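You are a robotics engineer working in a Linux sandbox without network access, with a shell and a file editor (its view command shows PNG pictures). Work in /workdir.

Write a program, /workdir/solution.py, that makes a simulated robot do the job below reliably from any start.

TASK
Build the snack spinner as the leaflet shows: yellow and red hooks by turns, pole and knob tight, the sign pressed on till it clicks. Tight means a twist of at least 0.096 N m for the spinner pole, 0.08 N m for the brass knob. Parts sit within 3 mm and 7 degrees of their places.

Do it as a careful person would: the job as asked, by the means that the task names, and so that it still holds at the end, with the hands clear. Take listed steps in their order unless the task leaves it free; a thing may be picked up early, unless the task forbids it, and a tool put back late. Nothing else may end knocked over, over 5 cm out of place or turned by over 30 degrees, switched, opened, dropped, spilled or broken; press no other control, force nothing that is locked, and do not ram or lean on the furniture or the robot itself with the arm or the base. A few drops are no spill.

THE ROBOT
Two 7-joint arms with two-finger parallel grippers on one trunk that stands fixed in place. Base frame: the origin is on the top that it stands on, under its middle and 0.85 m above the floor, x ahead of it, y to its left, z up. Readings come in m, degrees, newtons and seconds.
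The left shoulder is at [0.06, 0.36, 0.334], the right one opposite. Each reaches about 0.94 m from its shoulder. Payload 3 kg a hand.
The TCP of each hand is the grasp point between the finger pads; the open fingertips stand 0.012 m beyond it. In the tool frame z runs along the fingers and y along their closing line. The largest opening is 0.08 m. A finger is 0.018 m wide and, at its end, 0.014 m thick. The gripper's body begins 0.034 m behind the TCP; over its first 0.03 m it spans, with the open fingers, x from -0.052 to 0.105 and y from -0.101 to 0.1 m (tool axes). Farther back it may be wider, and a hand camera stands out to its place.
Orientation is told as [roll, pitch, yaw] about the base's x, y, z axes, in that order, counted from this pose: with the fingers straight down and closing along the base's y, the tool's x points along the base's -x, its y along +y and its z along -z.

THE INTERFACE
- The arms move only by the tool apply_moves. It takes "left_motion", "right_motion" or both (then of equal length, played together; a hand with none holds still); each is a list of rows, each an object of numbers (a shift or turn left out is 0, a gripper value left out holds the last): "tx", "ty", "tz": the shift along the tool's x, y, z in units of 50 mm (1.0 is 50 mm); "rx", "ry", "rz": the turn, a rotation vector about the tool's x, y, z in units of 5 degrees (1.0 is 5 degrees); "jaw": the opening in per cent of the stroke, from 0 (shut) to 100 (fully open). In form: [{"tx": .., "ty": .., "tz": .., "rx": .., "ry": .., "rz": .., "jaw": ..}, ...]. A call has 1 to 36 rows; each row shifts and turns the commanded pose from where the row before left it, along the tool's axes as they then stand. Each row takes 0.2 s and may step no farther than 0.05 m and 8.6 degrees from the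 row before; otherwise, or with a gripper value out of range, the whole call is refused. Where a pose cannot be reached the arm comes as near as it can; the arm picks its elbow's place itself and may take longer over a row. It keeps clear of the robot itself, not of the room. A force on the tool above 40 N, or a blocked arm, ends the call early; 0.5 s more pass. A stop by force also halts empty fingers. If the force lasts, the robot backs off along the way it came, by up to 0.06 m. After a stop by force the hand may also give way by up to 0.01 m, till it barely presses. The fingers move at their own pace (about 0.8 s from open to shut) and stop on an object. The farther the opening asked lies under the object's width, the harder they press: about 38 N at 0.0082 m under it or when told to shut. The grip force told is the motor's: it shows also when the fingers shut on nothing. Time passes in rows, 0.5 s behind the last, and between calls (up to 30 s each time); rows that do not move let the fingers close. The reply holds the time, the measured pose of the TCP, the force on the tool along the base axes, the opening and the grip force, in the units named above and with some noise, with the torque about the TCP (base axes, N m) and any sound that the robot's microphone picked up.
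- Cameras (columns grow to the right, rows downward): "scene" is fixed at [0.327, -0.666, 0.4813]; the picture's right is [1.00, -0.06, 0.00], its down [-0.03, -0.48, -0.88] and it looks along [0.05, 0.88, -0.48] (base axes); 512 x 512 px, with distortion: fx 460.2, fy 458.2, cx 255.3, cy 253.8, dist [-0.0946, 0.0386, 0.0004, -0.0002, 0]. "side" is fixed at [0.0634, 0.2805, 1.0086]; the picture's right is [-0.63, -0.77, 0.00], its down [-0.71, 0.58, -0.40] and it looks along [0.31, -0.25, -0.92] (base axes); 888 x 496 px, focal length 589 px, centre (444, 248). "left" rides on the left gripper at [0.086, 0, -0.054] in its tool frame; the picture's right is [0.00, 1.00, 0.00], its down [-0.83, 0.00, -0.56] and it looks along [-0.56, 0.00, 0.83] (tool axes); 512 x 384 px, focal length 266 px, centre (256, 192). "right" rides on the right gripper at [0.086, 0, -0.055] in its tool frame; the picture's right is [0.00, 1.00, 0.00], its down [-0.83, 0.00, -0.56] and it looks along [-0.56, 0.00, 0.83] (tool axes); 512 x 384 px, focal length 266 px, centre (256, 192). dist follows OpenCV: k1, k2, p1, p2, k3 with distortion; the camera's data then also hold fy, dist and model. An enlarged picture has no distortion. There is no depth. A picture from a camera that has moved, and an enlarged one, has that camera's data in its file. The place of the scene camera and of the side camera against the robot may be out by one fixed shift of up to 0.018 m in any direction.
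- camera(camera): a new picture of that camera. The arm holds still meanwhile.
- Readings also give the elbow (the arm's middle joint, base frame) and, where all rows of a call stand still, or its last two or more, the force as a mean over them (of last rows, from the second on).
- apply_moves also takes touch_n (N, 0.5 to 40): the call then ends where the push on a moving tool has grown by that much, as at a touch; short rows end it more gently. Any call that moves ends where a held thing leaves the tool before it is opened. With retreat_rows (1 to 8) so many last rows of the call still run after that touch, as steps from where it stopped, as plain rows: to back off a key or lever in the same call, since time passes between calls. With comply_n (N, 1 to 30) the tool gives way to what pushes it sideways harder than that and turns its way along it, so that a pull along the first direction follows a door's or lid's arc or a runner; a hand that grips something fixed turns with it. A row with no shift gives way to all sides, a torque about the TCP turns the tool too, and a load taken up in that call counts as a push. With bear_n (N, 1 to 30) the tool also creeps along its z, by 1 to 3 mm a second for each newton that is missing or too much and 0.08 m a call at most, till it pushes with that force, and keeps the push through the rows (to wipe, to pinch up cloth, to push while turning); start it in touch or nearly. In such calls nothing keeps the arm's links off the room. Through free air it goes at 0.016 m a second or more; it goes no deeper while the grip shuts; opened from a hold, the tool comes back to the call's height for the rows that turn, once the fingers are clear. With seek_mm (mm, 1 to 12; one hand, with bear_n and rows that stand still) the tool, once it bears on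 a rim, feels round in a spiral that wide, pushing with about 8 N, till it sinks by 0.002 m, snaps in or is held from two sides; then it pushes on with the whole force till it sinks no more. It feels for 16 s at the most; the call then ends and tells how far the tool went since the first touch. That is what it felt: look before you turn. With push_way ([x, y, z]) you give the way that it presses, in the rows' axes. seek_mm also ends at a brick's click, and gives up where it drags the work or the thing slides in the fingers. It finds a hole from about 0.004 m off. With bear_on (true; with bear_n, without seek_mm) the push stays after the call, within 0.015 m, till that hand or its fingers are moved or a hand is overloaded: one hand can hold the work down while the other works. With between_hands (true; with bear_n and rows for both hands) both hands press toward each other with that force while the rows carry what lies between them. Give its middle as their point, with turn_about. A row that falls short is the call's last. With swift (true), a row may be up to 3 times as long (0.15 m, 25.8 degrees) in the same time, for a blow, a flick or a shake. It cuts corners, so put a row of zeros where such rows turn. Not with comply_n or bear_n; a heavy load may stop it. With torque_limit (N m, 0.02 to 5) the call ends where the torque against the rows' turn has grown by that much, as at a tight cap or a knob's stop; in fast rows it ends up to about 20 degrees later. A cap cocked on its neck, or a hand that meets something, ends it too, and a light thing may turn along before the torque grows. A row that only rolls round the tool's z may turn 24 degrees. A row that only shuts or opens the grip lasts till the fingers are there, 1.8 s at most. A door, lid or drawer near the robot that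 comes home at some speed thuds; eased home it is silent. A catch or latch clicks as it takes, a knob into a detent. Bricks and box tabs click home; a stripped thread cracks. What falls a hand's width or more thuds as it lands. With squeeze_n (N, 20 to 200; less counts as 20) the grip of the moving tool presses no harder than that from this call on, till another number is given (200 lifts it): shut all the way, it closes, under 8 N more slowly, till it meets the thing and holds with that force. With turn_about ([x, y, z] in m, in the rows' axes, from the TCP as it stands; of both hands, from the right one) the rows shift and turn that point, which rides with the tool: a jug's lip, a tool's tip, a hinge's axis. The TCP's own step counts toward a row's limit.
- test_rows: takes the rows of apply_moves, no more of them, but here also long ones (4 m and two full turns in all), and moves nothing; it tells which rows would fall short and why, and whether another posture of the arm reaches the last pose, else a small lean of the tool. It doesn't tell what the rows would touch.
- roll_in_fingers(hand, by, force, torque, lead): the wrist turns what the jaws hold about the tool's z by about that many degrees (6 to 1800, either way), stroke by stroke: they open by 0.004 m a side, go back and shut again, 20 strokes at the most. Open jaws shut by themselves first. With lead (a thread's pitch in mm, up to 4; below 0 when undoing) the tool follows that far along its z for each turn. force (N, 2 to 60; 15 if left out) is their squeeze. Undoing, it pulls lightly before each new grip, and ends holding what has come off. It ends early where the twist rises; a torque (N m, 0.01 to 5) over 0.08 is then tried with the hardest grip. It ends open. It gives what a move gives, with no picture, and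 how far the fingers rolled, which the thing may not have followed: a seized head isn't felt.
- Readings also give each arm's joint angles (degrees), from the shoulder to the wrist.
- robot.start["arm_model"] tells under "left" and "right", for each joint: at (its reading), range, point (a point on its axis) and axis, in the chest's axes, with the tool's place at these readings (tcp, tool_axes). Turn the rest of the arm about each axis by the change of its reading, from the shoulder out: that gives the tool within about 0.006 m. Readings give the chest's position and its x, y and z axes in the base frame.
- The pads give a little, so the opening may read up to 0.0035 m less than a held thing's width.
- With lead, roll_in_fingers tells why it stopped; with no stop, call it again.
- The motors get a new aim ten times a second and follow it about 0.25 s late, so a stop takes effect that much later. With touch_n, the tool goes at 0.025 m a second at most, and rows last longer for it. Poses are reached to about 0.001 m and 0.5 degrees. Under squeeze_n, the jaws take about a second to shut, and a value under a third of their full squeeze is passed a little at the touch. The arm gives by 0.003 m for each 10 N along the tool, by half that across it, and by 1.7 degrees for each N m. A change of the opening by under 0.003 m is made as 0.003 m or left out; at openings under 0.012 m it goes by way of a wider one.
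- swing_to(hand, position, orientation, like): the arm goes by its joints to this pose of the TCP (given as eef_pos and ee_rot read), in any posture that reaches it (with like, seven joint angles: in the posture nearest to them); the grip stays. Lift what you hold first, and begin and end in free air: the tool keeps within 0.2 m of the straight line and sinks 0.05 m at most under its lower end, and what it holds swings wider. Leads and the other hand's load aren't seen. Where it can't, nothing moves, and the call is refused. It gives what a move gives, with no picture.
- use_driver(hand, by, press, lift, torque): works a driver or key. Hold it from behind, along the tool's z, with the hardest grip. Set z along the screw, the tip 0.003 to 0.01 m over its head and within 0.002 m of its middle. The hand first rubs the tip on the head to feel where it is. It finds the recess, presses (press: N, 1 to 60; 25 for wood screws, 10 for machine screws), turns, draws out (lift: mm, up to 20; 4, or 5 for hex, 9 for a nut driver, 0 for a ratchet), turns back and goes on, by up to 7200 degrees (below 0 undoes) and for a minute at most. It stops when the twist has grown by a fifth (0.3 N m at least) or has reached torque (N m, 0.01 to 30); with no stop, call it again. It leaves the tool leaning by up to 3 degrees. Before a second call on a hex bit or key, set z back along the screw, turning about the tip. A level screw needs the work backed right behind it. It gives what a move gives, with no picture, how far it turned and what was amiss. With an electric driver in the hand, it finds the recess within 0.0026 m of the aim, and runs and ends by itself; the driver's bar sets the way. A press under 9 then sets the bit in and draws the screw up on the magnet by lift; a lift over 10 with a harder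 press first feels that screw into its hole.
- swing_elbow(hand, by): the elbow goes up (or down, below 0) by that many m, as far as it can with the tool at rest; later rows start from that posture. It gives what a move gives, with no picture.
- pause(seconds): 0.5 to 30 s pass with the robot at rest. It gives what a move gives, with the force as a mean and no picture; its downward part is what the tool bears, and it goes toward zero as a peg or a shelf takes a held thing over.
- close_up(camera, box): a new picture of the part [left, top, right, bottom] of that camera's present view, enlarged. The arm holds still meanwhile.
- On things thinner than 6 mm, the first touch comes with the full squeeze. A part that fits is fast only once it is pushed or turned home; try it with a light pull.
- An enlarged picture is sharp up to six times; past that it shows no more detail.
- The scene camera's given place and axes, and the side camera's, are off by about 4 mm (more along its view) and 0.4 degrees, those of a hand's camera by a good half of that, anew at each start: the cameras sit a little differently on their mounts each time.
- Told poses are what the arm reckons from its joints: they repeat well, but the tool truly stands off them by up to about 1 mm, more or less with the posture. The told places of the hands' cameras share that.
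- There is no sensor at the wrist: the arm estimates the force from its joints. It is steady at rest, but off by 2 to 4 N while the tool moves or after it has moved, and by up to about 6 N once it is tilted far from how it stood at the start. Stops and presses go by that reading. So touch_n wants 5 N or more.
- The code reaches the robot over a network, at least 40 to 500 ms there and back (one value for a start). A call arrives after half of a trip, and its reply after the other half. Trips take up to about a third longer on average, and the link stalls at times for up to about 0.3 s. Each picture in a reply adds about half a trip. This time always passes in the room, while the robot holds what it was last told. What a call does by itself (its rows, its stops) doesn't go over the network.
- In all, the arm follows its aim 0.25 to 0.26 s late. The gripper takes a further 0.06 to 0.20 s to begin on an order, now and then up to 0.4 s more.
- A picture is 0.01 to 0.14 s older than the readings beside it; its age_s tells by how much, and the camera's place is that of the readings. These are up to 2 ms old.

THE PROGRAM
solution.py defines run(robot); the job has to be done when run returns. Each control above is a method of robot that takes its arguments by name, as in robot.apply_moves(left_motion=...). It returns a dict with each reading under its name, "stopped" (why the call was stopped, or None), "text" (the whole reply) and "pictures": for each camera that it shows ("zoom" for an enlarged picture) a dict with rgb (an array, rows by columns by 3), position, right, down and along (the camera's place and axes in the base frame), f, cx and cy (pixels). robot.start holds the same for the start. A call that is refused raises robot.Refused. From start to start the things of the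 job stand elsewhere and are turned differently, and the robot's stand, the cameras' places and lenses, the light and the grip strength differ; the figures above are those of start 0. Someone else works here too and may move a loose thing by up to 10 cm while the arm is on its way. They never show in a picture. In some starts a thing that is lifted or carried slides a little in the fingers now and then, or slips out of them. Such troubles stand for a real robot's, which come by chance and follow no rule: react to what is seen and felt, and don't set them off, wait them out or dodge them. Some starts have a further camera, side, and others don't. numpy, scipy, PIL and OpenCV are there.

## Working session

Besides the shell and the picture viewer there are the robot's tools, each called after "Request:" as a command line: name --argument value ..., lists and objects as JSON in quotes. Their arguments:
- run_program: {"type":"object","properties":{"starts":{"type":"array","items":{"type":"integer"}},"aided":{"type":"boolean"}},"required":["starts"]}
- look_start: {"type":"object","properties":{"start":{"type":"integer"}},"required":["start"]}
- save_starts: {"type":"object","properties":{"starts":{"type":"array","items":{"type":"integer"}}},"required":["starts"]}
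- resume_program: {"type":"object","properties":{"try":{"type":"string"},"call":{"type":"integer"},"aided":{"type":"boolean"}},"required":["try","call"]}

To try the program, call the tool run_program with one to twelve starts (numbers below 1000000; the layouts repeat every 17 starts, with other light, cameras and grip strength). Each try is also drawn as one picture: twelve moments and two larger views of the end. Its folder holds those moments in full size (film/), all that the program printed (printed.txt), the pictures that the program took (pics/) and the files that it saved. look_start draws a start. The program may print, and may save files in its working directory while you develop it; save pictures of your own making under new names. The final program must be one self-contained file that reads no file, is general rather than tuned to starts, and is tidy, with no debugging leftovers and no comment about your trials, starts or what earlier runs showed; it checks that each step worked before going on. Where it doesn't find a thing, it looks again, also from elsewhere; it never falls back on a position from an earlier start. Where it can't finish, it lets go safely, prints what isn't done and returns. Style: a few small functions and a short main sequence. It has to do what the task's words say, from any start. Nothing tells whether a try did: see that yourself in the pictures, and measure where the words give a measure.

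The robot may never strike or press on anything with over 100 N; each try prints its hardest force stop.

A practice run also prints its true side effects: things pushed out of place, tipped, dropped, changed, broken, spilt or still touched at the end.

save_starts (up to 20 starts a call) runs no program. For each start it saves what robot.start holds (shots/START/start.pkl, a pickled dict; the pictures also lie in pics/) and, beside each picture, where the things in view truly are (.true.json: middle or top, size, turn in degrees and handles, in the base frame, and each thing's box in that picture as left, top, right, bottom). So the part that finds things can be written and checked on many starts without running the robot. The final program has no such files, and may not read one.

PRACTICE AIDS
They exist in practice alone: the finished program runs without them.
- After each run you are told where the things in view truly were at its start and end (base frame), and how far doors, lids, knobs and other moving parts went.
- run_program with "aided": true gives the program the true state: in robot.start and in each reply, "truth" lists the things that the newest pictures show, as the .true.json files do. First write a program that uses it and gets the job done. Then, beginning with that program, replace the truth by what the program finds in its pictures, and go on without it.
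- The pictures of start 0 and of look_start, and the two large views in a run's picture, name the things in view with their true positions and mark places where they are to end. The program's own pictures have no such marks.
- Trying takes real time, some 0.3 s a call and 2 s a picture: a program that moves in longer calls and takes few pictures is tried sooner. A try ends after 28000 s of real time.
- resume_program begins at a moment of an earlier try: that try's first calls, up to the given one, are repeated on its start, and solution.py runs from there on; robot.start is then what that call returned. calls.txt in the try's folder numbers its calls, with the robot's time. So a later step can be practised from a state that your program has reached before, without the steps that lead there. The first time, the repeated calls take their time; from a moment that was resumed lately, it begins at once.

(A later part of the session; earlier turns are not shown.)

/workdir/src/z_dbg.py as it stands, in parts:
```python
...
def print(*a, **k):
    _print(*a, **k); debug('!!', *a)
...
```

```bash
cd /workdir && cat src/c_view.py src/d_parts.py
```

```text
# ---------------------------------------------------------------- pictures

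def told_eye(picture):
    eye = shift(*picture["position"])
    eye[:3, :3] = Rotation.from_matrix(np.transpose([picture[k] for k in ("right", "down", "along")])).as_matrix()
    return eye


class View:
    """A picture with the camera that took it."""

    def __init__(self, picture, eye, screens):
        self.picture, self.rgb = picture, picture["rgb"]
        self.eye, self.screens, self.blurred = eye, screens, {}
        self.f, self.centre = picture["f"], np.array([picture["cx"], picture["cy"]]) - 0.5
        self.size = np.array(self.rgb.shape[1::-1])

    def project(self, points):
        p = (points - self.eye[:3, 3]) @ self.eye[:3, :3]
        return self.centre + self.f * p[..., :2] / np.maximum(p[..., 2:], 1e-4)

    def trace(self, T, edges):
        """Where the edges of a part at that pose lie in the picture, and their normals there."""
        pixels = self.project(carry(T, edges[:, :3]))
        along = unit(self.project(carry(T, edges[:, :3] + 1e-4 * edges[:, 3:])) - pixels)
        return pixels, along[..., ::-1] * [1, -1]

    def rays(self, pixels):
        flat = (np.asarray(pixels, float) - self.centre) / self.f
        return unit(np.concatenate([flat, np.ones(flat.shape[:-1] + (1,))], -1)) @ self.eye[:3, :3].T

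    def at_height(self, pixels, z):
        rays = self.rays(pixels)
        return self.eye[:3, 3] + rays * (z - self.eye[2, 3]) / np.minimum(rays[..., 2:], -1e-3)

    def sample(self, pixels, blur):
        if blur not in self.blurred:
            self.blurred[blur] = cv2.GaussianBlur(np.sqrt(self.rgb.astype(np.float32) + 8) * 16, (0, 0), blur)
        pixels = pixels.astype(np.float32)
        return cv2.remap(self.blurred[blur], pixels[..., 0], pixels[..., 1], cv2.INTER_LINEAR, borderMode=cv2.BORDER_REPLICATE)

    def coloured(self, hues, saturation=0.3):
        """The pixels with a hue in that range, once the colour cast is taken out."""
        rgb = cv2.GaussianBlur(self.rgb.astype(np.float32), (0, 0), 1) + 4
        hsv = cv2.cvtColor(rgb / np.median(rgb / rgb.mean(-1, keepdims=True), (0, 1)), cv2.COLOR_RGB2HSV)
        return ((hsv[..., 0] - hues[0]) % 360 < hues[1] - hues[0]) & (hsv[..., 1] > saturation)

    def shows(self, points, border=4):
        pixels = self.project(points)
        return ((pixels > border) & (pixels < self.size - border)).all(-1)


def passage(points, eye, solid, growth):
    """Where the ways from the points to the eye enter and leave a solid, as shares of their length."""
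    at, half, is_round = solid
    half = half + growth
    p = (points - at[:3, 3]) @ at[:3, :3]
    d = (eye - points) @ at[:3, :3] + 1e-12
    low, high = np.sort([(-half - p) / d, (half - p) / d], 0)
    enter, leave = np.maximum(low.max(1), 0), np.minimum(high.min(1), 1)
    if is_round:
        a, b = (d[:, :2] ** 2).sum(1), (p[:, :2] * d[:, :2]).sum(1)
        root = np.sqrt(np.maximum(b * b - a * ((p[:, :2] ** 2).sum(1) - half[0] ** 2), 0))
        enter, leave = np.maximum(enter, (-b - root) / a), np.minimum(leave, (-b + root) / a)
    return enter, leave


def hidden(points, eye, solids):
    """Which points lie behind one of the solids, seen from the eye."""
    return np.any([np.less(*passage(points, eye, solid, -0.0001)) for solid in solids] + [np.zeros(len(points), bool)], 0)


def line(a, b, spacing):
    """Points along a straight edge, each followed by the edge's direction."""
    a, b = np.array(a, float), np.array(b, float)
    count = int(norm(b - a) / spacing)
    return np.c_[a + np.outer((np.arange(count) + 0.5) / max(count, 1), b - a), np.tile(unit(b - a), (count, 1))]


def edges_of(solid, eye, spacing):
    """The rims, corners and outline of a solid."""
    at, half, is_round = solid
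    if is_round:
        radius, _, height = half
        a = np.linspace(0, 2 * np.pi, int(2 * np.pi * radius / spacing) + 6, endpoint=False)
        edges = [np.c_[radius * np.cos(a), radius * np.sin(a), z + 0 * a, -np.sin(a), np.cos(a), 0 * a] for z in {-height, height}]
        x, y, _ = carry(inv(at), [eye])[0]
        for side in (-1, 1) if np.hypot(x, y) > radius else ():
            b = np.arctan2(y, x) + side * np.arccos(radius / np.hypot(x, y))
            edges.append(line(*[(radius * np.cos(b), radius * np.sin(b), z) for z in (-height, height)], spacing))
    else:
        corners = sorted(set(itertools.product(*zip(-half, half))))
        edges = [line(a, b, spacing) for a, b in itertools.combinations(corners, 2) if np.count_nonzero(np.subtract(a, b)) == 1]
    edges = np.concatenate(edges)
    return np.c_[carry(at, edges[:, :3]), edges[:, 3:] @ at[:3, :3].T]


class Shape:
    """A part: its solids, and the holes in them."""

    def __init__(self, solids, holes=()):
        self.solids, self.holes = list(solids), list(holes)
        corners = np.concatenate([carry(at, [half, -half]) for at, half, _ in self.solids or self.holes])
        self.low, self.high = corners.min(0), corners.max(0)
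        self.middle, self.radius = (self.low + self.high) / 2, (self.high - self.low).max() / 2
        self.points = np.concatenate([edges_of(solid, np.zeros(3), self.radius / 10)[:, :3] for solid in self.solids or self.holes])

    def extent(self, T):
        """The middle of the part at that pose, and a radius that takes it in with room to spare."""
        return carry(T, [self.middle])[0], self.radius + 0.012

    def moved(self, T):
        return Shape(placed(T, self.solids), placed(T, self.holes))

    def exposed(self, T, view, screens):
        """How well the view can show the part: 1 if all of it is in the picture and little of it behind the screens."""
        points = carry(T, self.points)
        return np.mean(view.shows(points)) * min(1, np.mean(~hidden(points, view.eye[:3, 3], view.screens + screens)) / 0.7)

    def outline(self, T, view, screens=()):
        """Points on the edges that the view shows, each followed by its edge's direction, in the part's frame."""
        eye = carry(inv(T), [view.eye[:3, 3]])[0]
        spacing = max(0.0003, 5 * norm(eye - self.middle) / view.f)
        edges = [edges_of(solid, eye, spacing) for solid in self.solids]
        exits = [edge[:, :3] for edge in edges]
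        for hole in self.holes:
            edges.append(edges_of(hole, eye, spacing))
            inside = edges[-1][:, :3]
            exits.append(inside + passage(inside, eye, hole, 0.00001)[1][:, None] * (eye - inside))
        edges, exits = np.concatenate(edges), np.concatenate(exits)
        covered = hidden(exits, eye, self.solids + placed(inv(T), view.screens + list(screens)))
        return edges[view.shows(carry(T, edges[:, :3])) & ~covered]


def rarity(normals):
    """Weights under which the short ends of a long part count as much as its sides."""
    return np.minimum(1, 25 / ((normals @ normals.T) ** 16).sum(1))


def find_edges(view, pixels, normals, reach):
    """For each pixel the offset along its normal to the likeliest edge, and how clear that edge is (0 to 1)."""
    steps = np.arange(-reach - 2, reach + 3) * 1.0
    along = normals[:, ::-1] * [1, -1]
    spots = pixels[:, None] + steps[:, None] * normals[:, None]
    profiles = [view.sample(spots + s * along[:, None], 0.9 if reach < 8 else 1.4) for s in (-2, 0, 2)]
    slope = norm(sum(profile[:, 2:] - profile[:, :-2] for profile in profiles), axis=-1) / 6
    askew = norm(profiles[2] - profiles[0], axis=-1)[:, 2:-2] / 4
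    left, middle, right = slope[:, :-2], slope[:, 1:-1], slope[:, 2:]
    clear = middle ** 2 / (middle ** 2 + (1.5 * askew) ** 2 + 2.5 ** 2) * (middle >= left) * (middle >= right)
    best = (clear * middle ** 0.25 * np.exp(-(steps[2:-2] / reach) ** 2)).argmax(1)
    pick = np.arange(len(best)), best
    offset = steps[2:-2][best] + 0.5 * (left - right)[pick] / np.minimum((left - 2 * middle + right)[pick], -1e-6)
    return offset, clear[pick]


def fit(shape, T, views, play, screens=(), prior=None):
    """Refine a part's pose until its edges lie on those in the views.

    play holds how far the part may be from its prior pose: along (m) and about (degrees) its own x, y and z.
    The result is the pose and the share of the edges that were found there.
    """
    prior = T if prior is None else prior
    weight = 1 / np.maximum(np.r_[play[:3], np.radians(play[3:])], 1e-7) ** 2
    quality = 0.0
    for reach in (8, 5, 3, 2, 2):
        slopes, gaps, clears, shares = [], [], [], []
        for view in views:
            edges = shape.outline(T, view, screens)
            if len(edges) == 0:
                continue
            pixels, normals = view.trace(T, edges)
            offset, clear = find_edges(view, pixels, normals, reach)
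            nudged = view.project(carry(T @ NUDGES, edges[:, :3]))
            slopes.append(((nudged - pixels) * normals).sum(-1).T / 1e-6)
            gaps.append(offset)
            clears.append(clear)
            shares.append(rarity(normals))
        if sum(map(len, gaps)) < 15:
            return T, 0.0
        slopes, gaps, clears, shares = map(np.concatenate, (slopes, gaps, clears, shares))
        away = inv(prior) @ T
        away, step = np.r_[away[:3, 3], rotvec_of(away)], np.zeros(6)
        for scale in reach * np.array([1, 0.6, 0.4, 0.3]):
            trust = 0.3 * shares * clears / (1 + ((gaps - slopes @ step) / scale) ** 2) ** 2
            step = np.linalg.solve(slopes.T * trust @ slopes + np.diag(weight), slopes.T * trust @ gaps - weight * away)
        T = T @ pose(step[:3], step[3:])
        quality = (clears * np.exp(-(gaps - slopes @ step) ** 2 / 3)) @ shares / (shares.sum() + 10)
    return T, quality


NUDGES = np.array([pose(v[:3], v[3:]) for v in np.eye(6) * 1e-6])


def grid(reach, step):
    """Shifts up to that far along x, y and z."""
    axes = [np.arange(-round(r / s), round(r / s) + 1) * s for r, s in np.broadcast(reach, step)]
    return np.array([shift(*p) for p in itertools.product(*axes)])


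def support(shape, T, views, poses, blur, screens=()):
    """For each of the poses, all near T, how much contrast there is along the part's edges."""
    score = np.zeros(len(poses))
    for view in views:
        edges = shape.outline(T, view, screens)
        if len(edges):
            shares = np.cumsum(rarity(view.trace(T, edges)[1]))
            pixels, normals = view.trace(poses, edges[np.unique(np.searchsorted(shares, np.linspace(0, shares[-1], 80)))])
            across, along = (norm(view.sample(pixels + blur * way, blur) - view.sample(pixels - blur * way, blur), axis=-1)
                             for way in (normals, normals[..., ::-1] * [1, -1]))
            score += (across ** 2 / (across ** 2 + (2 * along) ** 2 + 10 ** 2)).sum(1) / (pixels.shape[1] + 5)
    return score


def likeliest(poses, scores, count, marks, apart):
    """The best few of the poses, such that some of the marks lie that far apart between any two."""
    poses, best = poses[np.argsort(-scores)[:3000]], []
    while len(poses) and len(best) < count:
        best.append(poses[0])
        poses = poses[norm(carry(poses, marks) - carry(poses[0], marks), axis=-1).max(1) > apart]
    return best


def fits(shape, guesses, views, moves, play, screens=()):
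    """Fit the part from the first guess and from the likeliest of the poses that moves() gives round each guess."""
    poses = [moves(T) for T in guesses]
    scores = [support(shape, T, views, near, 4, screens) for T, near in zip(guesses, poses)]
    pixel = norm(views[0].eye[:3, 3] - carry(guesses[0], [shape.middle])) / views[0].f
    starts = likeliest(np.concatenate(poses), np.concatenate(scores), 6, [shape.low, shape.high], 12 * pixel)
    return [fit(shape, T, views, play, screens) for T in guesses[:1] + starts]


def best_fit(shape, guess, views, poses, play, screens=()):
    """The pose near the guess that fits best, and its quality."""
    def merit(found):
        away = inv(guess) @ found[0]
        return found[1] - 0.03 * np.log1p((np.r_[away[:3, 3], np.degrees(rotvec_of(away))] / play) ** 2).sum()

    return max(fits(shape, [guess], views, lambda _: poses, play, screens), key=merit)


# ---------------------------------------------------------------- the parts

FOOT = Shape([rod(84.8, 0, 8.5), rod(4, 22, 33.8), rod(3, 33.8, 36)])
DOME = [rod(84.8, 0, 10.5), rod(81.5, 0, 13.3), rod(73, 0, 15.3), rod(60, 0, 22)]  # the foot as the fingers meet it
POLE = Shape([rod(12.6, 0, 22.5), rod(8, 22.5, 145), rod(13.9, 145, 150), rod(5, 150, 182), rod(3, 182, 191.5)])
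RING = Shape([rod(13, 0.6, 7.4), rod(12.4, 0, 8)], [rod(5.5, 0, 8)])
HUB = Shape([rod(29, 0, 22)], [rod(5.45, 0, 22)] + [bar((15, 23), (-4, 4), (22, 22), turn(Z, a)) for a in range(0, 360, 60)])
KNOB = Shape([rod(12.6, 0, 28.8), rod(3.2, 28.8, 39.4), rod(2.2, 39.4, 40.4)], [rod(3, 0, 0), rod(12.65, 13.6, 13.6)])
HOOK = Shape([bar((-3.6, 46), (-3.7, 3.7), (0, 15.7)), bar((-3.7, 3.7), (-3.7, 3.7), (-12.6, 0)), bar((-2.6, 2.6), (-2.6, 2.6), (-15, -14.5)),
              rod(1.6, 46, 94, shift(z=0.008) @ turn(Y, 90)), rod(1.6, 0, 14.1, shift(0.094, 0, 0.008) @ turn(Y, 45))])
SIGN = Shape([bar((-44, 44), (-2.95, 2.95), (14.5, 64)), rod(7.5, 0, 14.5)])
PEGS = [(30, -45), (90, 0), (0, 25), (-80, 35), (-80, -35)]
PART_BOARD = Shape([bar((-125, 125), (-75, 75), (0, 10))] + [rod(3.5, 10, 21, shift(x * MM, y * MM)) for x, y in PEGS])
HOOK_BOARD = Shape([bar((-30, 140), (-125, 125), (-21, 0))])
LEAFLET = Shape([bar((0, 0), (-210, 210), (0, 297), turn(Y, 28))])

RED, YELLOW, GREEN, TEAL = (-12, 12), (30, 55), (120, 155), (160, 195)
ALL_ROUND = np.arange(0, 360, 15)


def lying(level, yaws=(0,), tilt=0, axis=Y):
    """Ways to lie on the table: tilted about an axis, turned by the yaws, with the main solid's middle that many mm up."""
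    return [shift(z=level * MM) @ turn(Z, yaw) @ turn(axis, tilt) for yaw in yaws]


def grips(height, tilts, x=0.0):
    """Tool poses from above with the fingertips that many mm over the part's base, each with its cost."""
    return [(shift(x * MM, 0, height * MM + 0.008 * np.cos(a) + 0.009 * abs(np.sin(a))) @ DOWN @ turn(Y, tilt) @ shift(z=-0.004), abs(tilt) / 40)
            for tilt, a in zip(tilts, np.radians(tilts))]


class Part:
    """A thing on the table. Its frame has z up as it sits on the spinner, and its origin at its base."""

    def __init__(self, name, shape, rests, hues=None, width=0.0, holds=(), spins=(0,), depth=0.0):
        self.name, self.shape, self.hues = name, shape, hues
        self.mark = shape.solids[0][0][:3, 3]  # the middle of its main solid
        self.rests = [T @ shift(*-self.mark) for T in rests]  # the ways it may lie
        self.width, self.holds = width * MM, holds  # where the fingers take it
        self.spins = turn(Z, spins)  # the turns that leave it the same to the fingers
        self.depth = depth * MM  # how far it goes down from its first touch to its seat
        tilt = np.degrees(0.003 / shape.radius)
        self.play = np.array([0.005, 0.005, 0.005, tilt, tilt, tilt] if holds else [0.005, 0.005, 0.0005, 0.02, 0.02, tilt])
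        self.base, self.place = None, None  # what it sits on, if it moves with that, and its pose there

    def sweep(self, T):
        """A ball that takes in the part, however it may lie at the place of that pose."""
        points = carry(np.array(self.rests), self.shape.points).reshape(-1, 3) + carry(T, [self.mark]) * [1, 1, 0]
        return (points.min(0) + points.max(0)) / 2, np.ptp(points, axis=0).max() / 2 + 0.012

    @property
    def pose(self):
        if self.base is None:
            return self.place
        return None if self.base.pose is None else self.base.pose @ self.place

    @pose.setter
    def pose(self, T):
        self.place = T if self.base is None else inv(self.base.pose) @ T

    @property
    def solids(self):
        return [] if self.pose is None else placed(self.pose, self.shape.solids)
```

```bash
cd /workdir && cat src/d2_find.py src/z_dbg.py main.py off.py rep.py; ls; ls runs | tail -20
```

```text
FINE, COARSE = range(0, 360, 4), range(0, 360, 45)
KNOB_HOLDS = [(shift(z=z) @ DOWN @ turn(Y, side * tilt) @ shift(z=-back), abs(tilt - 60) / 60 + 300 * (back - 0.006)) for side in (1, -1)
              for tilt, z, back in ((0, 0.012, 0.006), (45, 0.016, 0.006), (60, 0.016, 0.006), (75, 0.016, 0.006), (90, 0.016, 0.006), (90, 0.013, 0.009))]
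HOOK_HOLDS = [(shift(0.017) @ turn(Z, side) @ hold, cost) for side in (0, 180) for hold, cost in grips(2.5, [0, 15, -15, 30, -30])]
HUB_RESTS = [T @ turn(Z, a) for T in lying(19) + lying(19, COARSE, 17) for a in (0, 15, 30, 45)]


class Cell:
    """The robot and what it knows of the things around it."""

    def __init__(self, robot):
        self.robot, self.readings, self.sounds = robot, dict(robot.start), []
        self.arms = [Arm(self, "right"), Arm(self, "left")]
        self.leaflet = Part("leaflet", LEAFLET, lying(131, range(-21, 22, 3)))
        self.part_board = Part("part board", PART_BOARD, [])
        self.hook_board = Part("hook board", HOOK_BOARD, [])
        self.foot = Part("spinner foot", FOOT, lying(4.25))
        self.pole = Part("spinner pole", POLE, lying(19), None, 10, grips(153, [0]), ALL_ROUND, 9.5)
        self.ring = Part("bearing ring", RING, lying(9) + lying(10, COARSE, 30), None, 26, grips(1.5, [0, 15, -15, 30, 45]), ALL_ROUND, 42)
        self.hub = Part("hub", HUB, HUB_RESTS, GREEN, 58, grips(4, [0, 15, -15, 30]), ALL_ROUND, 34)
        self.knob = Part("brass knob", KNOB, lying(19, range(0, 360, 8), 90) + lying(20), YELLOW, 26, KNOB_HOLDS, ALL_ROUND, 5)
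        self.sign = Part("sign", SIGN, lying(47, range(0, 180, 6)), TEAL, 6, grips(42, [0, 15, -15]), [0, 180], 11)
        self.hooks = [Part(f"{colour} hook", HOOK, lying(29, FINE), hues, 7.8, HOOK_HOLDS, [0], 15)
                      for colour, hues in (("yellow", YELLOW), ("red", RED)) for _ in range(3)]
        self.parts = [self.foot, self.hub, self.sign, self.knob, *self.hooks, self.pole, self.ring, self.part_board, self.hook_board]
        self.room = []  # what stands round the work
        self.unseen = UNSEEN  # avoided until it has been looked at

    def is_held(self, part):
        return any(arm.held is part for arm in self.arms)

    def loose(self, parts):
        """Those of the parts that are neither on the spinner nor in a hand."""
        return [part for part in parts if part.base is not self.foot and not self.is_held(part)]

    def spinner(self, but=None):
        """The foot and all that is on it, as one part."""
        shapes = [FOOT] + [part.shape.moved(part.place) for part in self.parts if part.base is self.foot and part is not but]
        whole = Part("spinner", Shape([s for shape in shapes for s in shape.solids], [h for shape in shapes for h in shape.holes]), [])
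        whole.pose = self.foot.pose
        return whole

    def screens(self, but=()):
        return [solid for part in self.parts if part not in but for solid in part.solids]

    def obstacles(self, but=()):
        dome = [] if self.foot.pose is None else placed(self.foot.pose, DOME)
        return LIMITS + self.unseen + self.room + dome + self.screens(but)


# The table, the wall behind it, the height that the arms keep under, and the robot's mast with its foot.
LIMITS = [box((-1, 1), (-2, 2), (-1, 0)), box((0.68, 1), (-2, 2), (0, 2)), box((0.12, 1), (-2, 2), (0.9, 2)),
          box((-0.4, 0.02), (-0.03, 0.03), (0, 1)), box((-0.3, 0.05), (-0.05, 0.05), (0, 0.12))]
UNSEEN = [box((0.15, 1), (-1, 1), (0, 0.3)), box((0.19, 1), (0.52, 1), (0, 2))]  # the room over the table, and beside it


# ---------------------------------------------------------------- finding things

# Places for a hand's camera: x, y, z, the way that it faces and how far it looks up from straight down.
LOOKOUTS = [(0.3, -0.1, 0.48, 0, 8), (0.3, 0.3, 0.48, 0, 8), (0.2, 0.05, 0.58, 0, 30), (0.5, -0.1, 0.48, 180, 20),
            (0.35, 0.2, 0.48, -90, 20), (0.33, -0.3, 0.48, 90, 20), (0.2, 0.15, 0.58, 0, 30), (0.2, -0.15, 0.48, 0, 0)]


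def scan(part, view, screens):
    """The likeliest poses of the part on the table, judged from a whole picture."""
    step = max(0.0025, part.shape.solids[0][1].max() / 18)
    spots = np.stack(np.meshgrid(np.arange(0.05, 0.66, step), np.arange(-0.45, 0.65, step), [0.025]), -1).reshape(-1, 3)
    spots = spots[view.shows(spots)]
    spots = spots[~hidden(spots, view.eye[:3, 3], view.screens + screens)] * [1, 1, 0]
    tint, bare = view.coloured(part.hues) if part.hues else None, View(view.picture, view.eye, [])
    poses, scores = [np.zeros((0, 4, 4))], [[]]
    for rest in part.rests:
        likely = spots[view.shows(spots[:, None] + carry(rest, [part.shape.low, part.shape.high, part.mark])).all(1)]
        if part.hues:
            columns, rows = view.project(likely + carry(rest, [part.mark])).round().astype(int).T
            likely = likely[tint[rows, columns]]
        tiles = np.floor(likely / (40 * step)) @ (1, 100, 0)
        for tile in np.unique(tiles):
            poses.append(rest + np.pad(likely[tiles == tile, :, None], ((0, 0), (0, 1), (3, 0))))
            scores.append(support(part.shape, poses[-1].mean(0), [bare], poses[-1], 0.6 + 200 * step))
    return likeliest(np.concatenate(poses), np.concatenate(scores), 14, [part.mark], min(0.03, part.shape.radius))


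def overlap(part, T, view):
    """How well the part at that pose covers a patch of its colour, from 0 to 1."""
    tint, eye = view.coloured(part.hues)[::3, ::3], view.eye[:3, 3]
    pixels = 3 * np.stack(np.indices(tint.shape)[::-1], -1).reshape(-1, 2)
    inside = hidden(eye + 2 * view.rays(pixels), eye, placed(T, part.shape.solids)).reshape(tint.shape)
    near = cv2.dilate(inside.astype(np.uint8), np.ones((21, 21))) > 0
    return (tint & inside).sum() / (1 + (inside | tint & near).sum())


def recognise(part, guess, view, screens):
    """Try all the ways that the part may lie near the guess; give the best merit and its pose."""
    spot = shift(*carry(guess, [part.mark])[0, :2])
    step = 4 * norm(view.eye[:3, 3] - spot[:3, 3]) / view.f
    moves = grid((5 * step, 5 * step, 0), step)
    found = fits(part.shape, [guess] + [spot @ rest for rest in part.rests], [view], lambda T: moves @ T, part.play, screens)
    return max(((quality * part.shape.exposed(T, view, screens) ** 2 * (0.4 + overlap(part, T, view) if part.hues else 1), T)
                for T, quality in found), key=lambda f: f[0])


def look_for(cell, arm, view, wanted):
    """Zoom in on the likely places for these parts, which look alike, and give a pose to those that are found."""
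    part, screens, found = wanted[0], cell.room + cell.screens(), []
    taken = [twin.pose for twin in cell.parts if twin.name == part.name and twin.pose is not None]

    def best(least):
        poses = np.array(taken + [T for merit, T in found if merit > least]).reshape(-1, 4, 4)
        merits = np.array([9] * len(taken) + [merit for merit, _ in found if merit > least])
        return likeliest(poses, merits, len(taken + wanted), [part.mark], 0.015)[len(taken):]

    for guess in scan(part, view, cell.room):
        zoom = arm.picture(*part.sweep(guess))
        found.append(recognise(part, guess, zoom, screens))
        if found[-1][0] > 0.3: keep("%s %.2f" % (part.name, found[-1][0]), [zoom], part.shape, found[-1][1])
        if len(best(0.5)) == len(wanted):
            break
    debug("  look", part.name, np.array([m for m, _ in found]), *[np.r_[carry(T, [part.shape.middle])[0] * 1000, angle_between(T[:3, 2], np.eye(3)[2])].round() for T in best(0.35)])
    for twin, T in zip(wanted, best(0.35)):
        twin.pose = T


def survey(cell, parts, lookouts=LOOKOUTS):
    """Look over the table from one place after the other until these parts are found; give the arm that looked last."""
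    for part in parts:
        part.base = part.place = None
    for x, y, z, yaw, pitch in lookouts:
        arm = cell.arms[y > 0.1]
        arm.other.park()
        if not arm.held:
            arm.jaws(0)
        try:
            arm.go([[shift(x, y, z) @ turn(Z, yaw) @ DOWN @ turn(Y, -pitch) @ turn(Z, 90) @ inv(CAMERA)]])
        except Trouble:
            continue
        view = arm.picture()
        for _, twins in itertools.groupby([part for part in parts if part.pose is None], lambda part: part.name):
            look_for(cell, arm, view, list(twins))
        if all(part.pose is not None for part in parts):
            return arm
    raise Trouble("not found: " + ", ".join(part.name for part in parts if part.pose is None))


def bottles_in(view):
    """The space taken by the green bottles on the right, as a list of solids."""
    count, labels, stats, _ = cv2.connectedComponentsWithStats(view.coloured((70, 170), 0.15).astype(np.uint8))
    glass = np.isin(labels, [k for k in range(1, count) if stats[k, cv2.CC_STAT_AREA] > 0.012 * labels.size])
    y = view.at_height(np.argwhere(glass)[:, ::-1], 0)[:, Y]
    return [box((0.2, 1), (-1, np.percentile(y[y < -0.1], 99.9)), (0, 0.28))] if (y < -0.1).any() else []


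def find_parts(cell):
    """Find the loose parts, and by the sign on its peg their board."""
    parts = cell.loose([cell.hub, cell.sign, cell.knob, cell.pole, cell.ring])
    if parts:
        survey(cell, parts)
    if cell.sign in parts and cell.sign.pose[Z, Z] > 0.98:
        boards = shift(*cell.sign.pose[:2, 3]) @ turn(Z, heading(cell.sign.pose[:3, X]) + np.array([90, -90])) @ shift(PEGS[1][X] * -MM)
        near = cell.pole if cell.part_board.pose is None else cell.part_board
        cell.part_board.pose = min(boards, key=lambda T: norm((T - near.pose)[:2, 3]))


def find_hooks(cell):
    """Find the loose hooks, and by them their board."""
    hooks = cell.loose(cell.hooks)
    if hooks:
        survey(cell, hooks, LOOKOUTS[1:] + LOOKOUTS[:1])
        x, y, _ = np.median([hook.pose[:3, 3] for hook in hooks], 0)
        cell.hook_board.pose = shift(x, y, 0.021) @ turn(Z, heading(sum(hook.pose[:3, X] for hook in hooks)))
    for hook in hooks:
        hook.base, hook.pose = cell.hook_board, hook.pose


def look_round(cell):
    """Set up the cameras, then find the parts and what stands round them."""
    for arm in cell.arms:
        arm.move(shift(*np.minimum(0, (0.5, 0.36, 9) - arm.tool[:3, 3])) @ arm.tool)
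        if not arm.calibrate():
            arm.park()
            if not arm.calibrate():
                raise Trouble(f"the {arm.name} camera does not show its fingers")
    arm = survey(cell, [cell.leaflet], LOOKOUTS[2:] + LOOKOUTS[:2])
    cell.room = bottles_in(arm.picture()) + [box((-0.003, 0.2), (-0.215, 0.215), (0, 0.3), cell.leaflet.pose @ turn(Y, 28))]
    survey(cell, [cell.foot])
    find_parts(cell)
    find_hooks(cell)
    cell.room.append(box((0.19, 1), (cell.hook_board.pose[Y, 3] + 0.118, 1), (0, 2)))  # the rack beside the table
    cell.unseen = []
    debug("room", [(at[:3, 3] + half * [0, s, 0]).round(3) for (at, half, _), s in zip(cell.room, (1, 0, -1))])


import pickle
LOG = []
def debug(*a):
    with open('log.txt', 'a') as f: _print(*[np.round(x, 2) if isinstance(x, (np.ndarray, float)) else x for x in a], file=f)
_print = print
def print(*a, **k):
    _print(*a, **k); debug('!!', *a)
np.set_printoptions(suppress=True, linewidth=200)
def keep(tag, views, shape, T):
    for v in views:
        im = v.rgb[:, :, ::-1].copy()
        p = shape.outline(T, v)[:, :3]
        for u in v.project(carry(T, p)): cv2.circle(im, tuple(int(x * 16) for x in u), 12, (255, 0, 255), -1, cv2.LINE_AA, 4)
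        cv2.putText(im, '%d %s' % (len(LOG), tag), (3, 14), 0, 0.5, (0, 255, 255), 1)
        cv2.imwrite('k%03d.jpg' % len(LOG), im); LOG.append(0)
def say(A,tag):
    r=A.cell.readings; t=r['text']
    debug('  '+tag,'t=%.0f'%r['time_s'],(A.tool[:3,3]*1000).round(1),'F',A.read('ft_force').round(1),'w',A.read('width')*1000,'g',A.read('grip_force'),'|',str(r['stopped'])[:70],'|',' '.join(l for l in t.split('\n') if not l.startswith(('left_','right_','time_s','chest','right joints','left joints','stopped in row')))[:200])
def truths(c,cam='scene'):
    return {t['name']:t for t in c.robot.camera(camera=cam).get('truth',[])}

class Counted:
    def __init__(s, robot, n=0): s.__dict__.update(r=robot, n=n)
    def __getattr__(s, k):
        v = getattr(s.r, k)
        if k in ('start', 'Refused'): return v
        def f(*a, **kw):
            out = v(*a, **kw); s.__dict__['n'] += 1
            return out
        return f
def save_state(c, step):
    ps = c.parts + [c.leaflet]
    st = dict(step=step, n=c.robot.n, readings=c.readings, poses=[(p.base and ps.index(p.base), p.place) for p in ps],
              arms=[{k: (ps.index(v) if isinstance(v, Part) else v) for k, v in a.__dict__.items() if k not in ('cell', 'robot')} for a in c.arms],
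              extra={k: v for k, v in c.__dict__.items() if k not in ('robot', 'readings', 'arms', 'parts', 'hooks') and not isinstance(v, Part)})
    pickle.dump(st, open('ck%d.pkl' % step, 'wb')); debug('== checkpoint', step, 'call', c.robot.n, 't', c.readings['time_s'])
def load_state(robot, path):
    st = pickle.load(open(path, 'rb'))
    class S: start = dict(st['readings'], pictures=dict(left=None, right=None))
    c = Cell(S); c.robot = Counted(robot, st['n']); ps = c.parts + [c.leaflet]
    for p, (b, T) in zip(ps, st['poses']): p.base, p.place = None if b is None else ps[b], T
    for a, d in zip(c.arms, st['arms']):
        a.__dict__.update(d); a.robot = c.robot; a.held = None if a.held is None else ps[a.held]
    c.__dict__.update(st['extra'])
    return c, st['step']


def run(robot):
    if RESUME:
        cell, first = load_state(robot, RESUME)
    else:
        cell, first = Cell(Counted(robot)), 0
        look_round(cell)
    try:
        for k, step in enumerate(plan(cell)):
            if first <= k < LAST:
                save_state(cell, k)
                persist(cell, *step)
        save_state(cell, min(k + 1, LAST))
        print("DONE")
    except Trouble as trouble:
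        print("FAILED", trouble)
    withdraw(cell)
import pickle,json,glob,time,sys
for f in ('src/a_geom','src/b_arm','src/c_view','src/d_parts','src/d2_find','src/e_job','src/z_dbg'): exec(open(f'/workdir/{f}.py').read())
class Fake:
    def __init__(s,n): s.start=pickle.load(open(f'shots/{n}/start.pkl','rb'))
def zoom(o,point,radius):
    whole=View(o['whole'],o['eye'],o['screens']); n=o['big']['f']/whole.f
    k=np.clip(whole.f*radius/carry(inv(whole.eye),[point])[0,2]/192,1/6,1); half=whole.size/2*k
    c=np.clip(whole.project(point)-half,0,whole.size-2*half)
    M=np.array([[n*k,0,n*c[0]+0.5*n*k-0.5],[0,n*k,n*c[1]+0.5*n*k-0.5]])
    rgb=cv2.warpAffine(o['big']['rgb'],M,(512,384),flags=cv2.INTER_LINEAR|cv2.WARP_INVERSE_MAP)
    return View(dict(rgb=rgb,f=whole.f/k,cx=(256-c[0])/k,cy=(192-c[1])/k),o['eye'],o['screens'])
NAMES={'leaflet':'spinner leaflet','hub':'spinner hub','sign':'snack sign','part board':'pole board'}
def error(part,T,truth):
    ts=[t for t in truth if t['name']==NAMES.get(part.name,part.name)]
    if part.name=='part board':
        s=[t for t in truth if t['name']=='snack sign'][0]; ts=[dict(centre=(shift(*s['centre'][:2],0.0105)@turn(Z,s['yaw']+90)@shift(-0.09))[:3,3])]
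    m=part.shape.middle if part.name!='leaflet' else part.mark
    return min((carry(T,[m])[0]-t['centre'] for t in ts),key=norm)*1000 if ts else np.ones(3)*999
def true_screens(truth):
    L=[t for t in truth if t['name']=='spinner leaflet']; y=max(t['centre'][1] for t in truth if t['name'] in('crown cap','beer bottle'))
    s=[box((0.2,1),(-1,y+0.04),(0,0.28))]
    if not L: L=[t for t in things(CUR) if t['name']=='spinner leaflet']
    s+=placed(shift(*L[0]['centre'][:2],0)@turn(Z,L[0]['yaw']+90)@shift(-0.0964),[bar((-2,2),(-210,210),(0,328),turn(Y,36))])
    return s
from mont import mont
def overlay(v,shape,T,txt='',small=0):
    im=v.rgb[:,:,::-1].copy()
    for u in v.project(carry(T,shape.outline(T,v)[:,:3])): cv2.circle(im,tuple(int(x*16) for x in u),10,(255,0,255),-1,cv2.LINE_AA,4)
    cv2.putText(im,txt,(135,115) if small else (5,15),0,0.5,(0,255,255),1)
    return im

def things(n):
    out={}
    for f in glob.glob(f'shots/{n}/pics/*.true.json'):
        for t in json.load(open(f))['things']: out[t['name'],tuple(t['centre'])]=t
    return list(out.values())
import sys,glob,re
for d in sorted(glob.glob(f'/workdir/runs/{sys.argv[1]}_*'),key=lambda s:int(s.split('start')[1])):
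    try: L=open(d+'/log.txt').read().split('\n')
    except: print(d,'no log'); continue
    print('==',d.split('/')[-1],'layout',int(d.split('start')[1])%17)
    step=-1
    for l in L:
        if l.startswith('== check'): step=l.split()[2]
        m=re.match(r'  held (.*?) ([\d.]+) (?:[\d./]+ )?\[(.*?)\] \[(.*?)\]',l)
        if m:
            a=[float(x) for x in m[3].split()]; b=[float(x) for x in m[4].split()]
            if max(map(abs,a))>2 or max(map(abs,b))>2 or float(m[2])<0.3: print(' ',step,l)
        m=re.match(r'  locate (.*?) \[(.*?)\] \[',l)
        if m and max(map(float,m[2].split()))<0.35: print(' ',step,l)
        if l.startswith('!!') or l.startswith('  twists') or 'bear' in l and 'snap' in l: print(' ',step,l[:200])
        if l.startswith('hub') and not l.endswith(' 0'): print(' ',step,'turn',l.split(']')[-1])
base.py
cal.py
cell0.py
ck5.pkl
dims.py
e1.py
e10.py
e11.py
e2.py
e3.py
e4.py
e5.py
e6a.py
e6b.py
e6c.py
e7.py
e8.py
e9.py
err.pkl
fing.py
g.py
heldset.py
hfit.py
kin.py
last.sh
log.txt
logs.py
main.py
mk.sh
mont.py
off.py
old
pics
q1.py
q2.py
q3.py
q4.py
q5.py
q6.py
q7.py
q8.py
rep.py
res.py
runs
shots
solution.py
src
start0
surveys
sv.py
sv2.py
t.py
t2.py
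tools_sum.py
top.py
x1.py
x2.py
x3.py
x4.py
056_start63
056_start64
057_start52
057_start63
057_start64
058_start66
059_start52
059_start55
059_start63
059_start66
059_start67
060_start55
061_start52
062_start52
063_start69
063_start70
063_start72
063_start73
063_start75
063_start83
```

```bash
cd /workdir && grep -l "slipped out" runs/*/printed.txt | head -20; grep -h "slipped" runs/*/printed.txt | sort | uniq -c | head; echo; for d in runs/0[4-6]*; do [ -f $d/log.txt ] && echo "$(basename $d) $(grep -c '^  at ' $d/log.txt) $(grep -c 'not where it was' $d/log.txt)"; done | awk '{printf "%s:%s/%s  ", $1,$2,$3} END {print ""}' | head -c 3000; echo; python3 - <<'E'
import glob,re
for f in sorted(glob.glob('/workdir/runs/0[4-6]*/log.txt')):
    for l in open(f):
        m=re.match(r'  held (.*?) ([\d.]+) (?:[\d./]+ )?\[(.*?)\] \[(.*?)\]',l)
        if m:
            a=[float(x) for x in m[3].split()]; b=[float(x) for x in m[4].split()]
            if max(map(abs,a))>2.5 or max(map(abs,b))>3: print(f.split('/')[3],l.strip()[:110])
E
```

```text
runs/054_start66/printed.txt
runs/059_start55/printed.txt
runs/063_start75/printed.txt
      1 hub: the hub slipped out of the fingers
      1 red hook: the red hook slipped out of the fingers
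      1 yellow hook: the yellow hook slipped out of the fingers

048_start43:0/0  048_start44:0/0  048_start45:0/0  048_start46:0/0  048_start47:0/0  048_start48:0/0  048_start49:0/0  048_start50:0/0  049_start51:14/0  049_start52:9/0  049_start53:5/0  049_start54:13/0  050_start52:1/0  051_start52:1/0  052_start52:1/0  053_start55:1/1  053_start56:15/0  053_start57:11/0  053_start58:11/0  053_start59:12/0  053_start60:2/0  053_start61:11/0  053_start62:11/0  054_start63:4/1  054_start64:11/0  054_start65:11/0  054_start66:4/1  054_start67:8/0  054_start68:11/0  056_start63:4/0  056_start64:4/0  057_start52:4/1  057_start63:6/0  057_start64:4/0  059_start52:11/0  059_start55:11/0  059_start63:11/0  059_start66:11/0  059_start67:11/0  060_start55:0/0  061_start52:0/0  062_start52:0/0  063_start69:11/0  063_start70:7/0  063_start72:11/0  063_start73:11/0  063_start75:9/0  063_start83:11/0  

049_start51 held yellow hook 0.65 [ 0.1   0.39 -1.98] [-0.   3.4  0.4]
049_start51 held yellow hook 0.68 [0.27 0.3  0.42] [-0.   3.2  0.1]
049_start51 held yellow hook 0.67 [-5.8  -0.09  5.6 ] [-0.1  4.1 -0. ]
049_start51 held yellow hook 0.43 [-1.01 -0.04 -3.64] [-0.   0.6 -0.1]
049_start51 held red hook 0.62 [-3.58  0.42  1.33] [-0.3 -1.3  0.4]
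049_start52 held yellow hook 0.7 [-0.54  0.23  2.32] [-0.1  3.1  0.5]
049_start52 held yellow hook 0.7 [ 2.07 -0.08 -0.28] [ 0.1  4.6 -0.3]
049_start52 held yellow hook 0.72 [-0.93 -0.06  3.18] [0.  6.2 0. ]
049_start52 held yellow hook 0.71 [-0.09  0.21 -2.02] [-0.   5.2 -0.2]
049_start52 held yellow hook 0.7 [ 0.41 -0.08 -0.66] [0.  3.8 0. ]
049_start53 held brass knob 0.55 [-0.13 -0.12  2.99] [0.  0.5 0.2]
049_start54 held yellow hook 0.61 [ 3.21  0.02 -2.23] [-0.   5.6 -0.2]
049_start54 held red hook 0.64 [-0.13 -0.16  0.54] [ 0.1  3.7 -0.1]
053_start56 held sign 0.55 [ 7.61  0.02 -7.67] [-0.2  0.8 -0.1]
053_start58 held sign 0.46 [ 2.68  0.02 -3.83] [0.1 1.8 0. ]
053_start59 held bearing ring 0.73 [-4.09 -0.32  2.77] [0.1 0.2 0.2]
053_start59 held yellow hook 0.72 [-1.44  0.14  2.57] [-0.1  4.3 -0.1]
053_start61 held yellow hook 0.5 [-3.34 -0.28  0.67] [0.1 0.  0.2]
053_start61 held red hook 0.73 [-3.09 -0.03  1.87] [-0.   2.1  0.2]
053_start62 held sign 0.51 [ 3.76  0.12 -5.64] [-0.1 -0.9  0.3]
054_start63 held brass knob 0.43 0.26/0.43 [-1.37  0.06 -0.24] [-0.   3.1  0.5]
054_start65 held yellow hook 0.6 0.50/0.60 [ 1.63 -0.01 -2.7 ] [0.2 1.3 0.2]
054_start67 held brass knob 0.59 0.41/0.59 [ 2.97 -0.16 -1.54] [ 0.1  2.1 -0.1]
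054_start67 held yellow hook 0.73 0.42/0.73 [-0.81  0.04  3.51] [-0.1  2.1  0.3]
056_start64 held spinner pole 0.58 0.43/0.58 [-3.76 -0.02  2.6 ] [-0.1  0.4  0. ]
057_start52 held spinner pole 0.47 0.16/0.47 [5.09 0.05 9.63] [-0.4 -1.1 -0. ]
057_start63 held hub 0.74 0.20/0.74 [ 2.1  -0.34  1.31] [-0.5 -0.1  3.7]
057_start63 held brass knob 0.44 0.33/0.44 [-3.26 -0.34  0.68] [0.1 1.1 0.1]
057_start64 held spinner pole 0.55 0.35/0.55 [ 3.04 -0.06 -1.14] [-0.1 -0.3 -0. ]
059_start67 held red hook 0.52 0.33/0.52 [-1.62 -0.17  3.37] [-0.  -1.4 -0.2]
063_start70 held yellow hook 0.75 0.57/0.75 [-1.33 -0.01  1.73] [ 0.1  3.8 -0.3]
063_start73 held brass knob 0.54 0.35/0.54 [ 3.77  0.12 -1.85] [-0.   0.1  0.1]
063_start75 held yellow hook 0.74 0.55/0.74 [-0.28 -0.08  0.33] [0.1 4.1 0. ]
063_start75 held yellow hook 0.51 0.39/0.51 [-0.14 -0.07 -0.45] [-0.  -3.4  0. ]
063_start75 held yellow hook 0.78 0.57/0.78 [-0.09  0.24 -0.03] [-0.1  4.1  0.1]
063_start75 held yellow hook 0.48 0.35/0.48 [-4.9  -0.13 -4.7 ] [-0.  -1.4 -0.4]
```

```bash
cd /workdir && grep -n -B8 -A22 "slipped out" runs/063_start75/log.txt | cut -c1-260 | head -60; cat runs/063_start75/printed.txt | head -20; ls runs/063_start75 | grep -v "^k" | head -30
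```

```text
43-  locate bearing ring [0.68] [258.23 218.75 172.85] [ 0.05  0.05 -0.04] [-0.1 -0.   0. ]
44-== checkpoint 2 call 228 t 343.7
45-grip hub right 3.05 tilt 30.0 [ 28.   9.  22. 152. -50.  43. -25.] t 354.9
46-  locate hub [0.86 0.85] [ 324.52 -118.97   10.26] [-0.06 -0.4   0.26] [-0.   0.  -0.2]
47-  locate hub [0.86 0.86] [ 324.44 -119.05   10.39] [-0.13 -0.06  0.37] [-0.  0.  0.]
48-  shut t=367 [ 323.4 -117.5   29.2] F [ 0.8 -0.3  0.5] w 56.8 g 39.0 | None | 
49-  lift hub right 0.5 -1.8 -1.5 [-0.09 -0.08  0.01] [-0.09 -0.18 -0.02]
50-!! hub: the right arm was stopped on its way: stopped (right hand): the held thing left the tool; the commanded pose is now the measured one
51:!! hub: the hub slipped out of the fingers
52-  look hub [0.71] [360.  92.  11.   0.]
53-  look sign [0.83] [449. -82.  38.   0.]
54-  look brass knob [0.6] [258. -10.  20.  89.]
55-  look yellow hook [0.6  0.59 0.65] [419. 466.  22.   1.] [300. 450.  24.   1.] [261. 445.  22.   0.]
56-  look red hook [0.67 0.62 0.17 0.13 0.68] [458. 471.  22.   1.] [379. 460.  23.   1.] [340. 455.  22.   1.]
57-grip hub right 2.49 tilt 0.0 [ 43.  27.  12. 128. -12.  27. -25.] t 429.2
58-  locate hub [0.53 0.52] [360.58  91.89   0.52] [ 0.57 -0.13  0.52] [ 0.1 -0.   0.1]
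59-  locate hub [0.51 0.5 ] [360.56  91.88   0.19] [-0.02 -0.34  0.16] [-0.1 -0.   0. ]
60-  shut t=441 [360.5  92.4  16.3] F [ 1.1 -0.8  2.5] w 56.6 g 39.0 | None | 
61-  lift hub right 2.5 -0.6 -1.7 [ 0.15 -0.08 -0.11] [-0.03  0.04  0.01]
62-  at [ 39.  23.  41. 102. -17.  61. -49.] [ 0.   50.   75.52] [ 0.   50.   45.52] t 449.7
63-  held hub 0.53 0.53/0.56 [ 0.9   0.01 -0.11] [-0.1 -0.  -0. ]
64-  locate spinner [0.71] [258.22 217.87   0.91] [ 0.61 -0.37  0.01] [-0.  -0.1 -0. ]
65-  held hub 0.53 0.53/0.54 [-0.33 -0.23  0.13] [ 0.1  0.2 -0. ]
66-  locate spinner [0.72] [258.19 217.82   1.15] [-0.04 -0.05  0.24] [ 0. -0.  0.]
67-    0.3,-0.1,35.0(1) 0.3,-0.3,31.2(1) 0.3,-0.2,22.8(1) 0.1,-0.0,14.2(1) -0.0,-0.7,5.1(2) -0.0,-0.5,-0.6(1) -0.0,-0.4,-0.6(4) 0.1,-0.2,-0.7(8)
68-  down t=488 [258.  218.5 196.6] F [ 1.3 -1.6  4.8] w 56.6 g 38.9 | None | 
69-  locate spinner [0.68] [258.14 217.85   1.05] [-0.04  0.03 -0.1 ] [ 0.   0.1 -0. ]
70-  locate hub [0.53] [258.56 217.78 180.65] [-0.43 -0.29 -0.4 ] [-0.  -0.2 -0. ]
71-== checkpoint 3 call 321 t 491.6
72-grip brass knob right 2.09 tilt 13.71 [ 53.   9.   4. 154. -50.  17. -65.] t 504.7
73-  locate brass knob [0.73] [279.13 -15.48  23.86] [-1.29  1.6  -1.05] [1.2 1.9 0. ]
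hub: the right arm was stopped on its way: stopped (right hand): the held thing left the tool; the commanded pose is now the measured one
hub: the hub slipped out of the fingers
yellow hook: the yellow hook does not go on to the spinner
yellow hook: the yellow hook does not go on to the spinner
yellow hook: the yellow hook does not go on to the spinner
yellow hook: the yellow hook does not go on to the spinner
yellow hook: the yellow hook does not go on to the spinner
FAILED gave up at the yellow hook
calls.txt
ck0.pkl
ck1.pkl
ck2.pkl
ck3.pkl
ck4.pkl
ck5.pkl
ck6.pkl
film
film.png
log.txt
pics
printed.txt
solution.py
```

```bash
cd /workdir && grep -h "^slide" runs/05[3-9]*/log.txt runs/063*/log.txt | head -30; grep -h "^grip .* hook" runs/063*/log.txt | awk '{print $5}' | tr '\n' ' '; cat q8.py | head -30; cat q7.py | head -30
```

```text
slide [ 99.   101.4  101.8    7.07]
slide [ 99.   101.4    5.42   5.42]
slide [3.58 5.74 6.05 6.37]
slide [ 99.   101.4    5.59   5.64]
slide [99.    5.4   5.6   5.41]
slide [ 99.   101.4    6.54   5.85]
slide [ 99.   101.4  101.8    5.77]
slide [ 99.   101.4  101.8    5.95]
slide [99.    6.89  6.61  6.1 ]
slide [ 99.   101.4    6.33   6.54]
slide [ 99.   101.4  101.8    6.06]
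slide [4.35 6.06 6.23 6.6 ]
slide [ 99.   101.4    5.41   5.32]
slide [3.44 4.91 4.9  5.1 ]
slide [ 99.   101.4    6.13   6.81]
slide [ 99.   101.4    7.18   7.32]
slide [4.34 6.05 6.22 6.6 ]
slide [ 99.   101.4  101.8    8.02]
slide [99.    7.02  5.21  5.17]
slide [ 99.   101.4  101.8    7.55]
slide [3.71 5.86 6.16 6.45]
slide [ 99.   101.4    6.77   6.58]
5.43 4.36 5.12 1.14 2.82 2.75 4.84 1.24 2.84 2.54 3.75 5.0 1.12 5.21 1.71 2.29 3.28 3.26 2.44 2.65 3.76 1.62 2.15 4.77 1.39 4.72 2.56 3.18 1.13 1.05 2.17 2.56 1.86 3.32 4.56 5.84 2.65 3.04 5.85 exec(open('off.py').read())
def debug(*a): pass
out={}
for d in sorted(glob.glob('runs/063_*')+glob.glob('runs/059_*')):
    row=[]
    for k in range(6,12):
        try: c,_=load_state(None,d+'/ck%d.pkl'%k)
        except FileNotFoundError: continue
        hook=c.hooks[k-6]; seats=[hole(c,j) for j in free_holes(c,hook)]
        row.append('%.1f/%.1f'%(least_cost(grip_options(c,hook,hook.holds)),least_cost(grip_options(c,hook,hook.holds,seats))))
    _print(d[5:],*row)
exec(open('off.py').read())
def debug(*a): pass
c,_=load_state(None,'runs/063_start70/ck9.pkl')
for h in c.hooks: _print(h.name,h.base.name,h.pose[:3,3].round(3),heading(h.pose[:3,0]).round())
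_print([ (at[:3,3]+half*[0,s,0]).round(3) for (at,half,_),s in zip(c.room,(1,0,-1))])
for a in c.arms: _print(a.name,a.joints,a.held)
for k in (3,4,5):
  hook=c.hooks[k]; seats=[hole(c,j) for j in free_holes(c,hook)]
  for s in (seats,()):
    for cost,arm,hold,q in grip_options(c,hook,hook.holds,s):
        _print(k,'  ',len(s),round(cost,2),arm.name,[i for i,(h,_) in enumerate(hook.holds) if np.allclose(h,hold)],q.round())
```

```bash
cd /workdir && sed -n 232,256p runs/063_start75/calls.txt | cut -c1-330
```

```text
232 355.1 s close_up
233 358.6 s apply_moves
234 359.5 s apply_moves
235 360.5 s apply_moves
236 361.5 s apply_moves
237 361.8 s close_up
238 365.5 s apply_moves
239 367.4 s apply_moves
240 368.9 s apply_moves
241 370.3 s apply_moves
242 372.4 s swing_to
243 374.2 s apply_moves
244 375.4 s apply_moves
245 377.4 s apply_moves
246 378.7 s apply_moves
247 380.5 s swing_to
248 380.8 s camera
249 382.0 s close_up
250 384.7 s close_up
251 387.4 s close_up
252 390.9 s swing_to
253 392.6 s swing_to
254 394.1 s swing_to
255 395.1 s apply_moves
256 397.3 s swing_to
```

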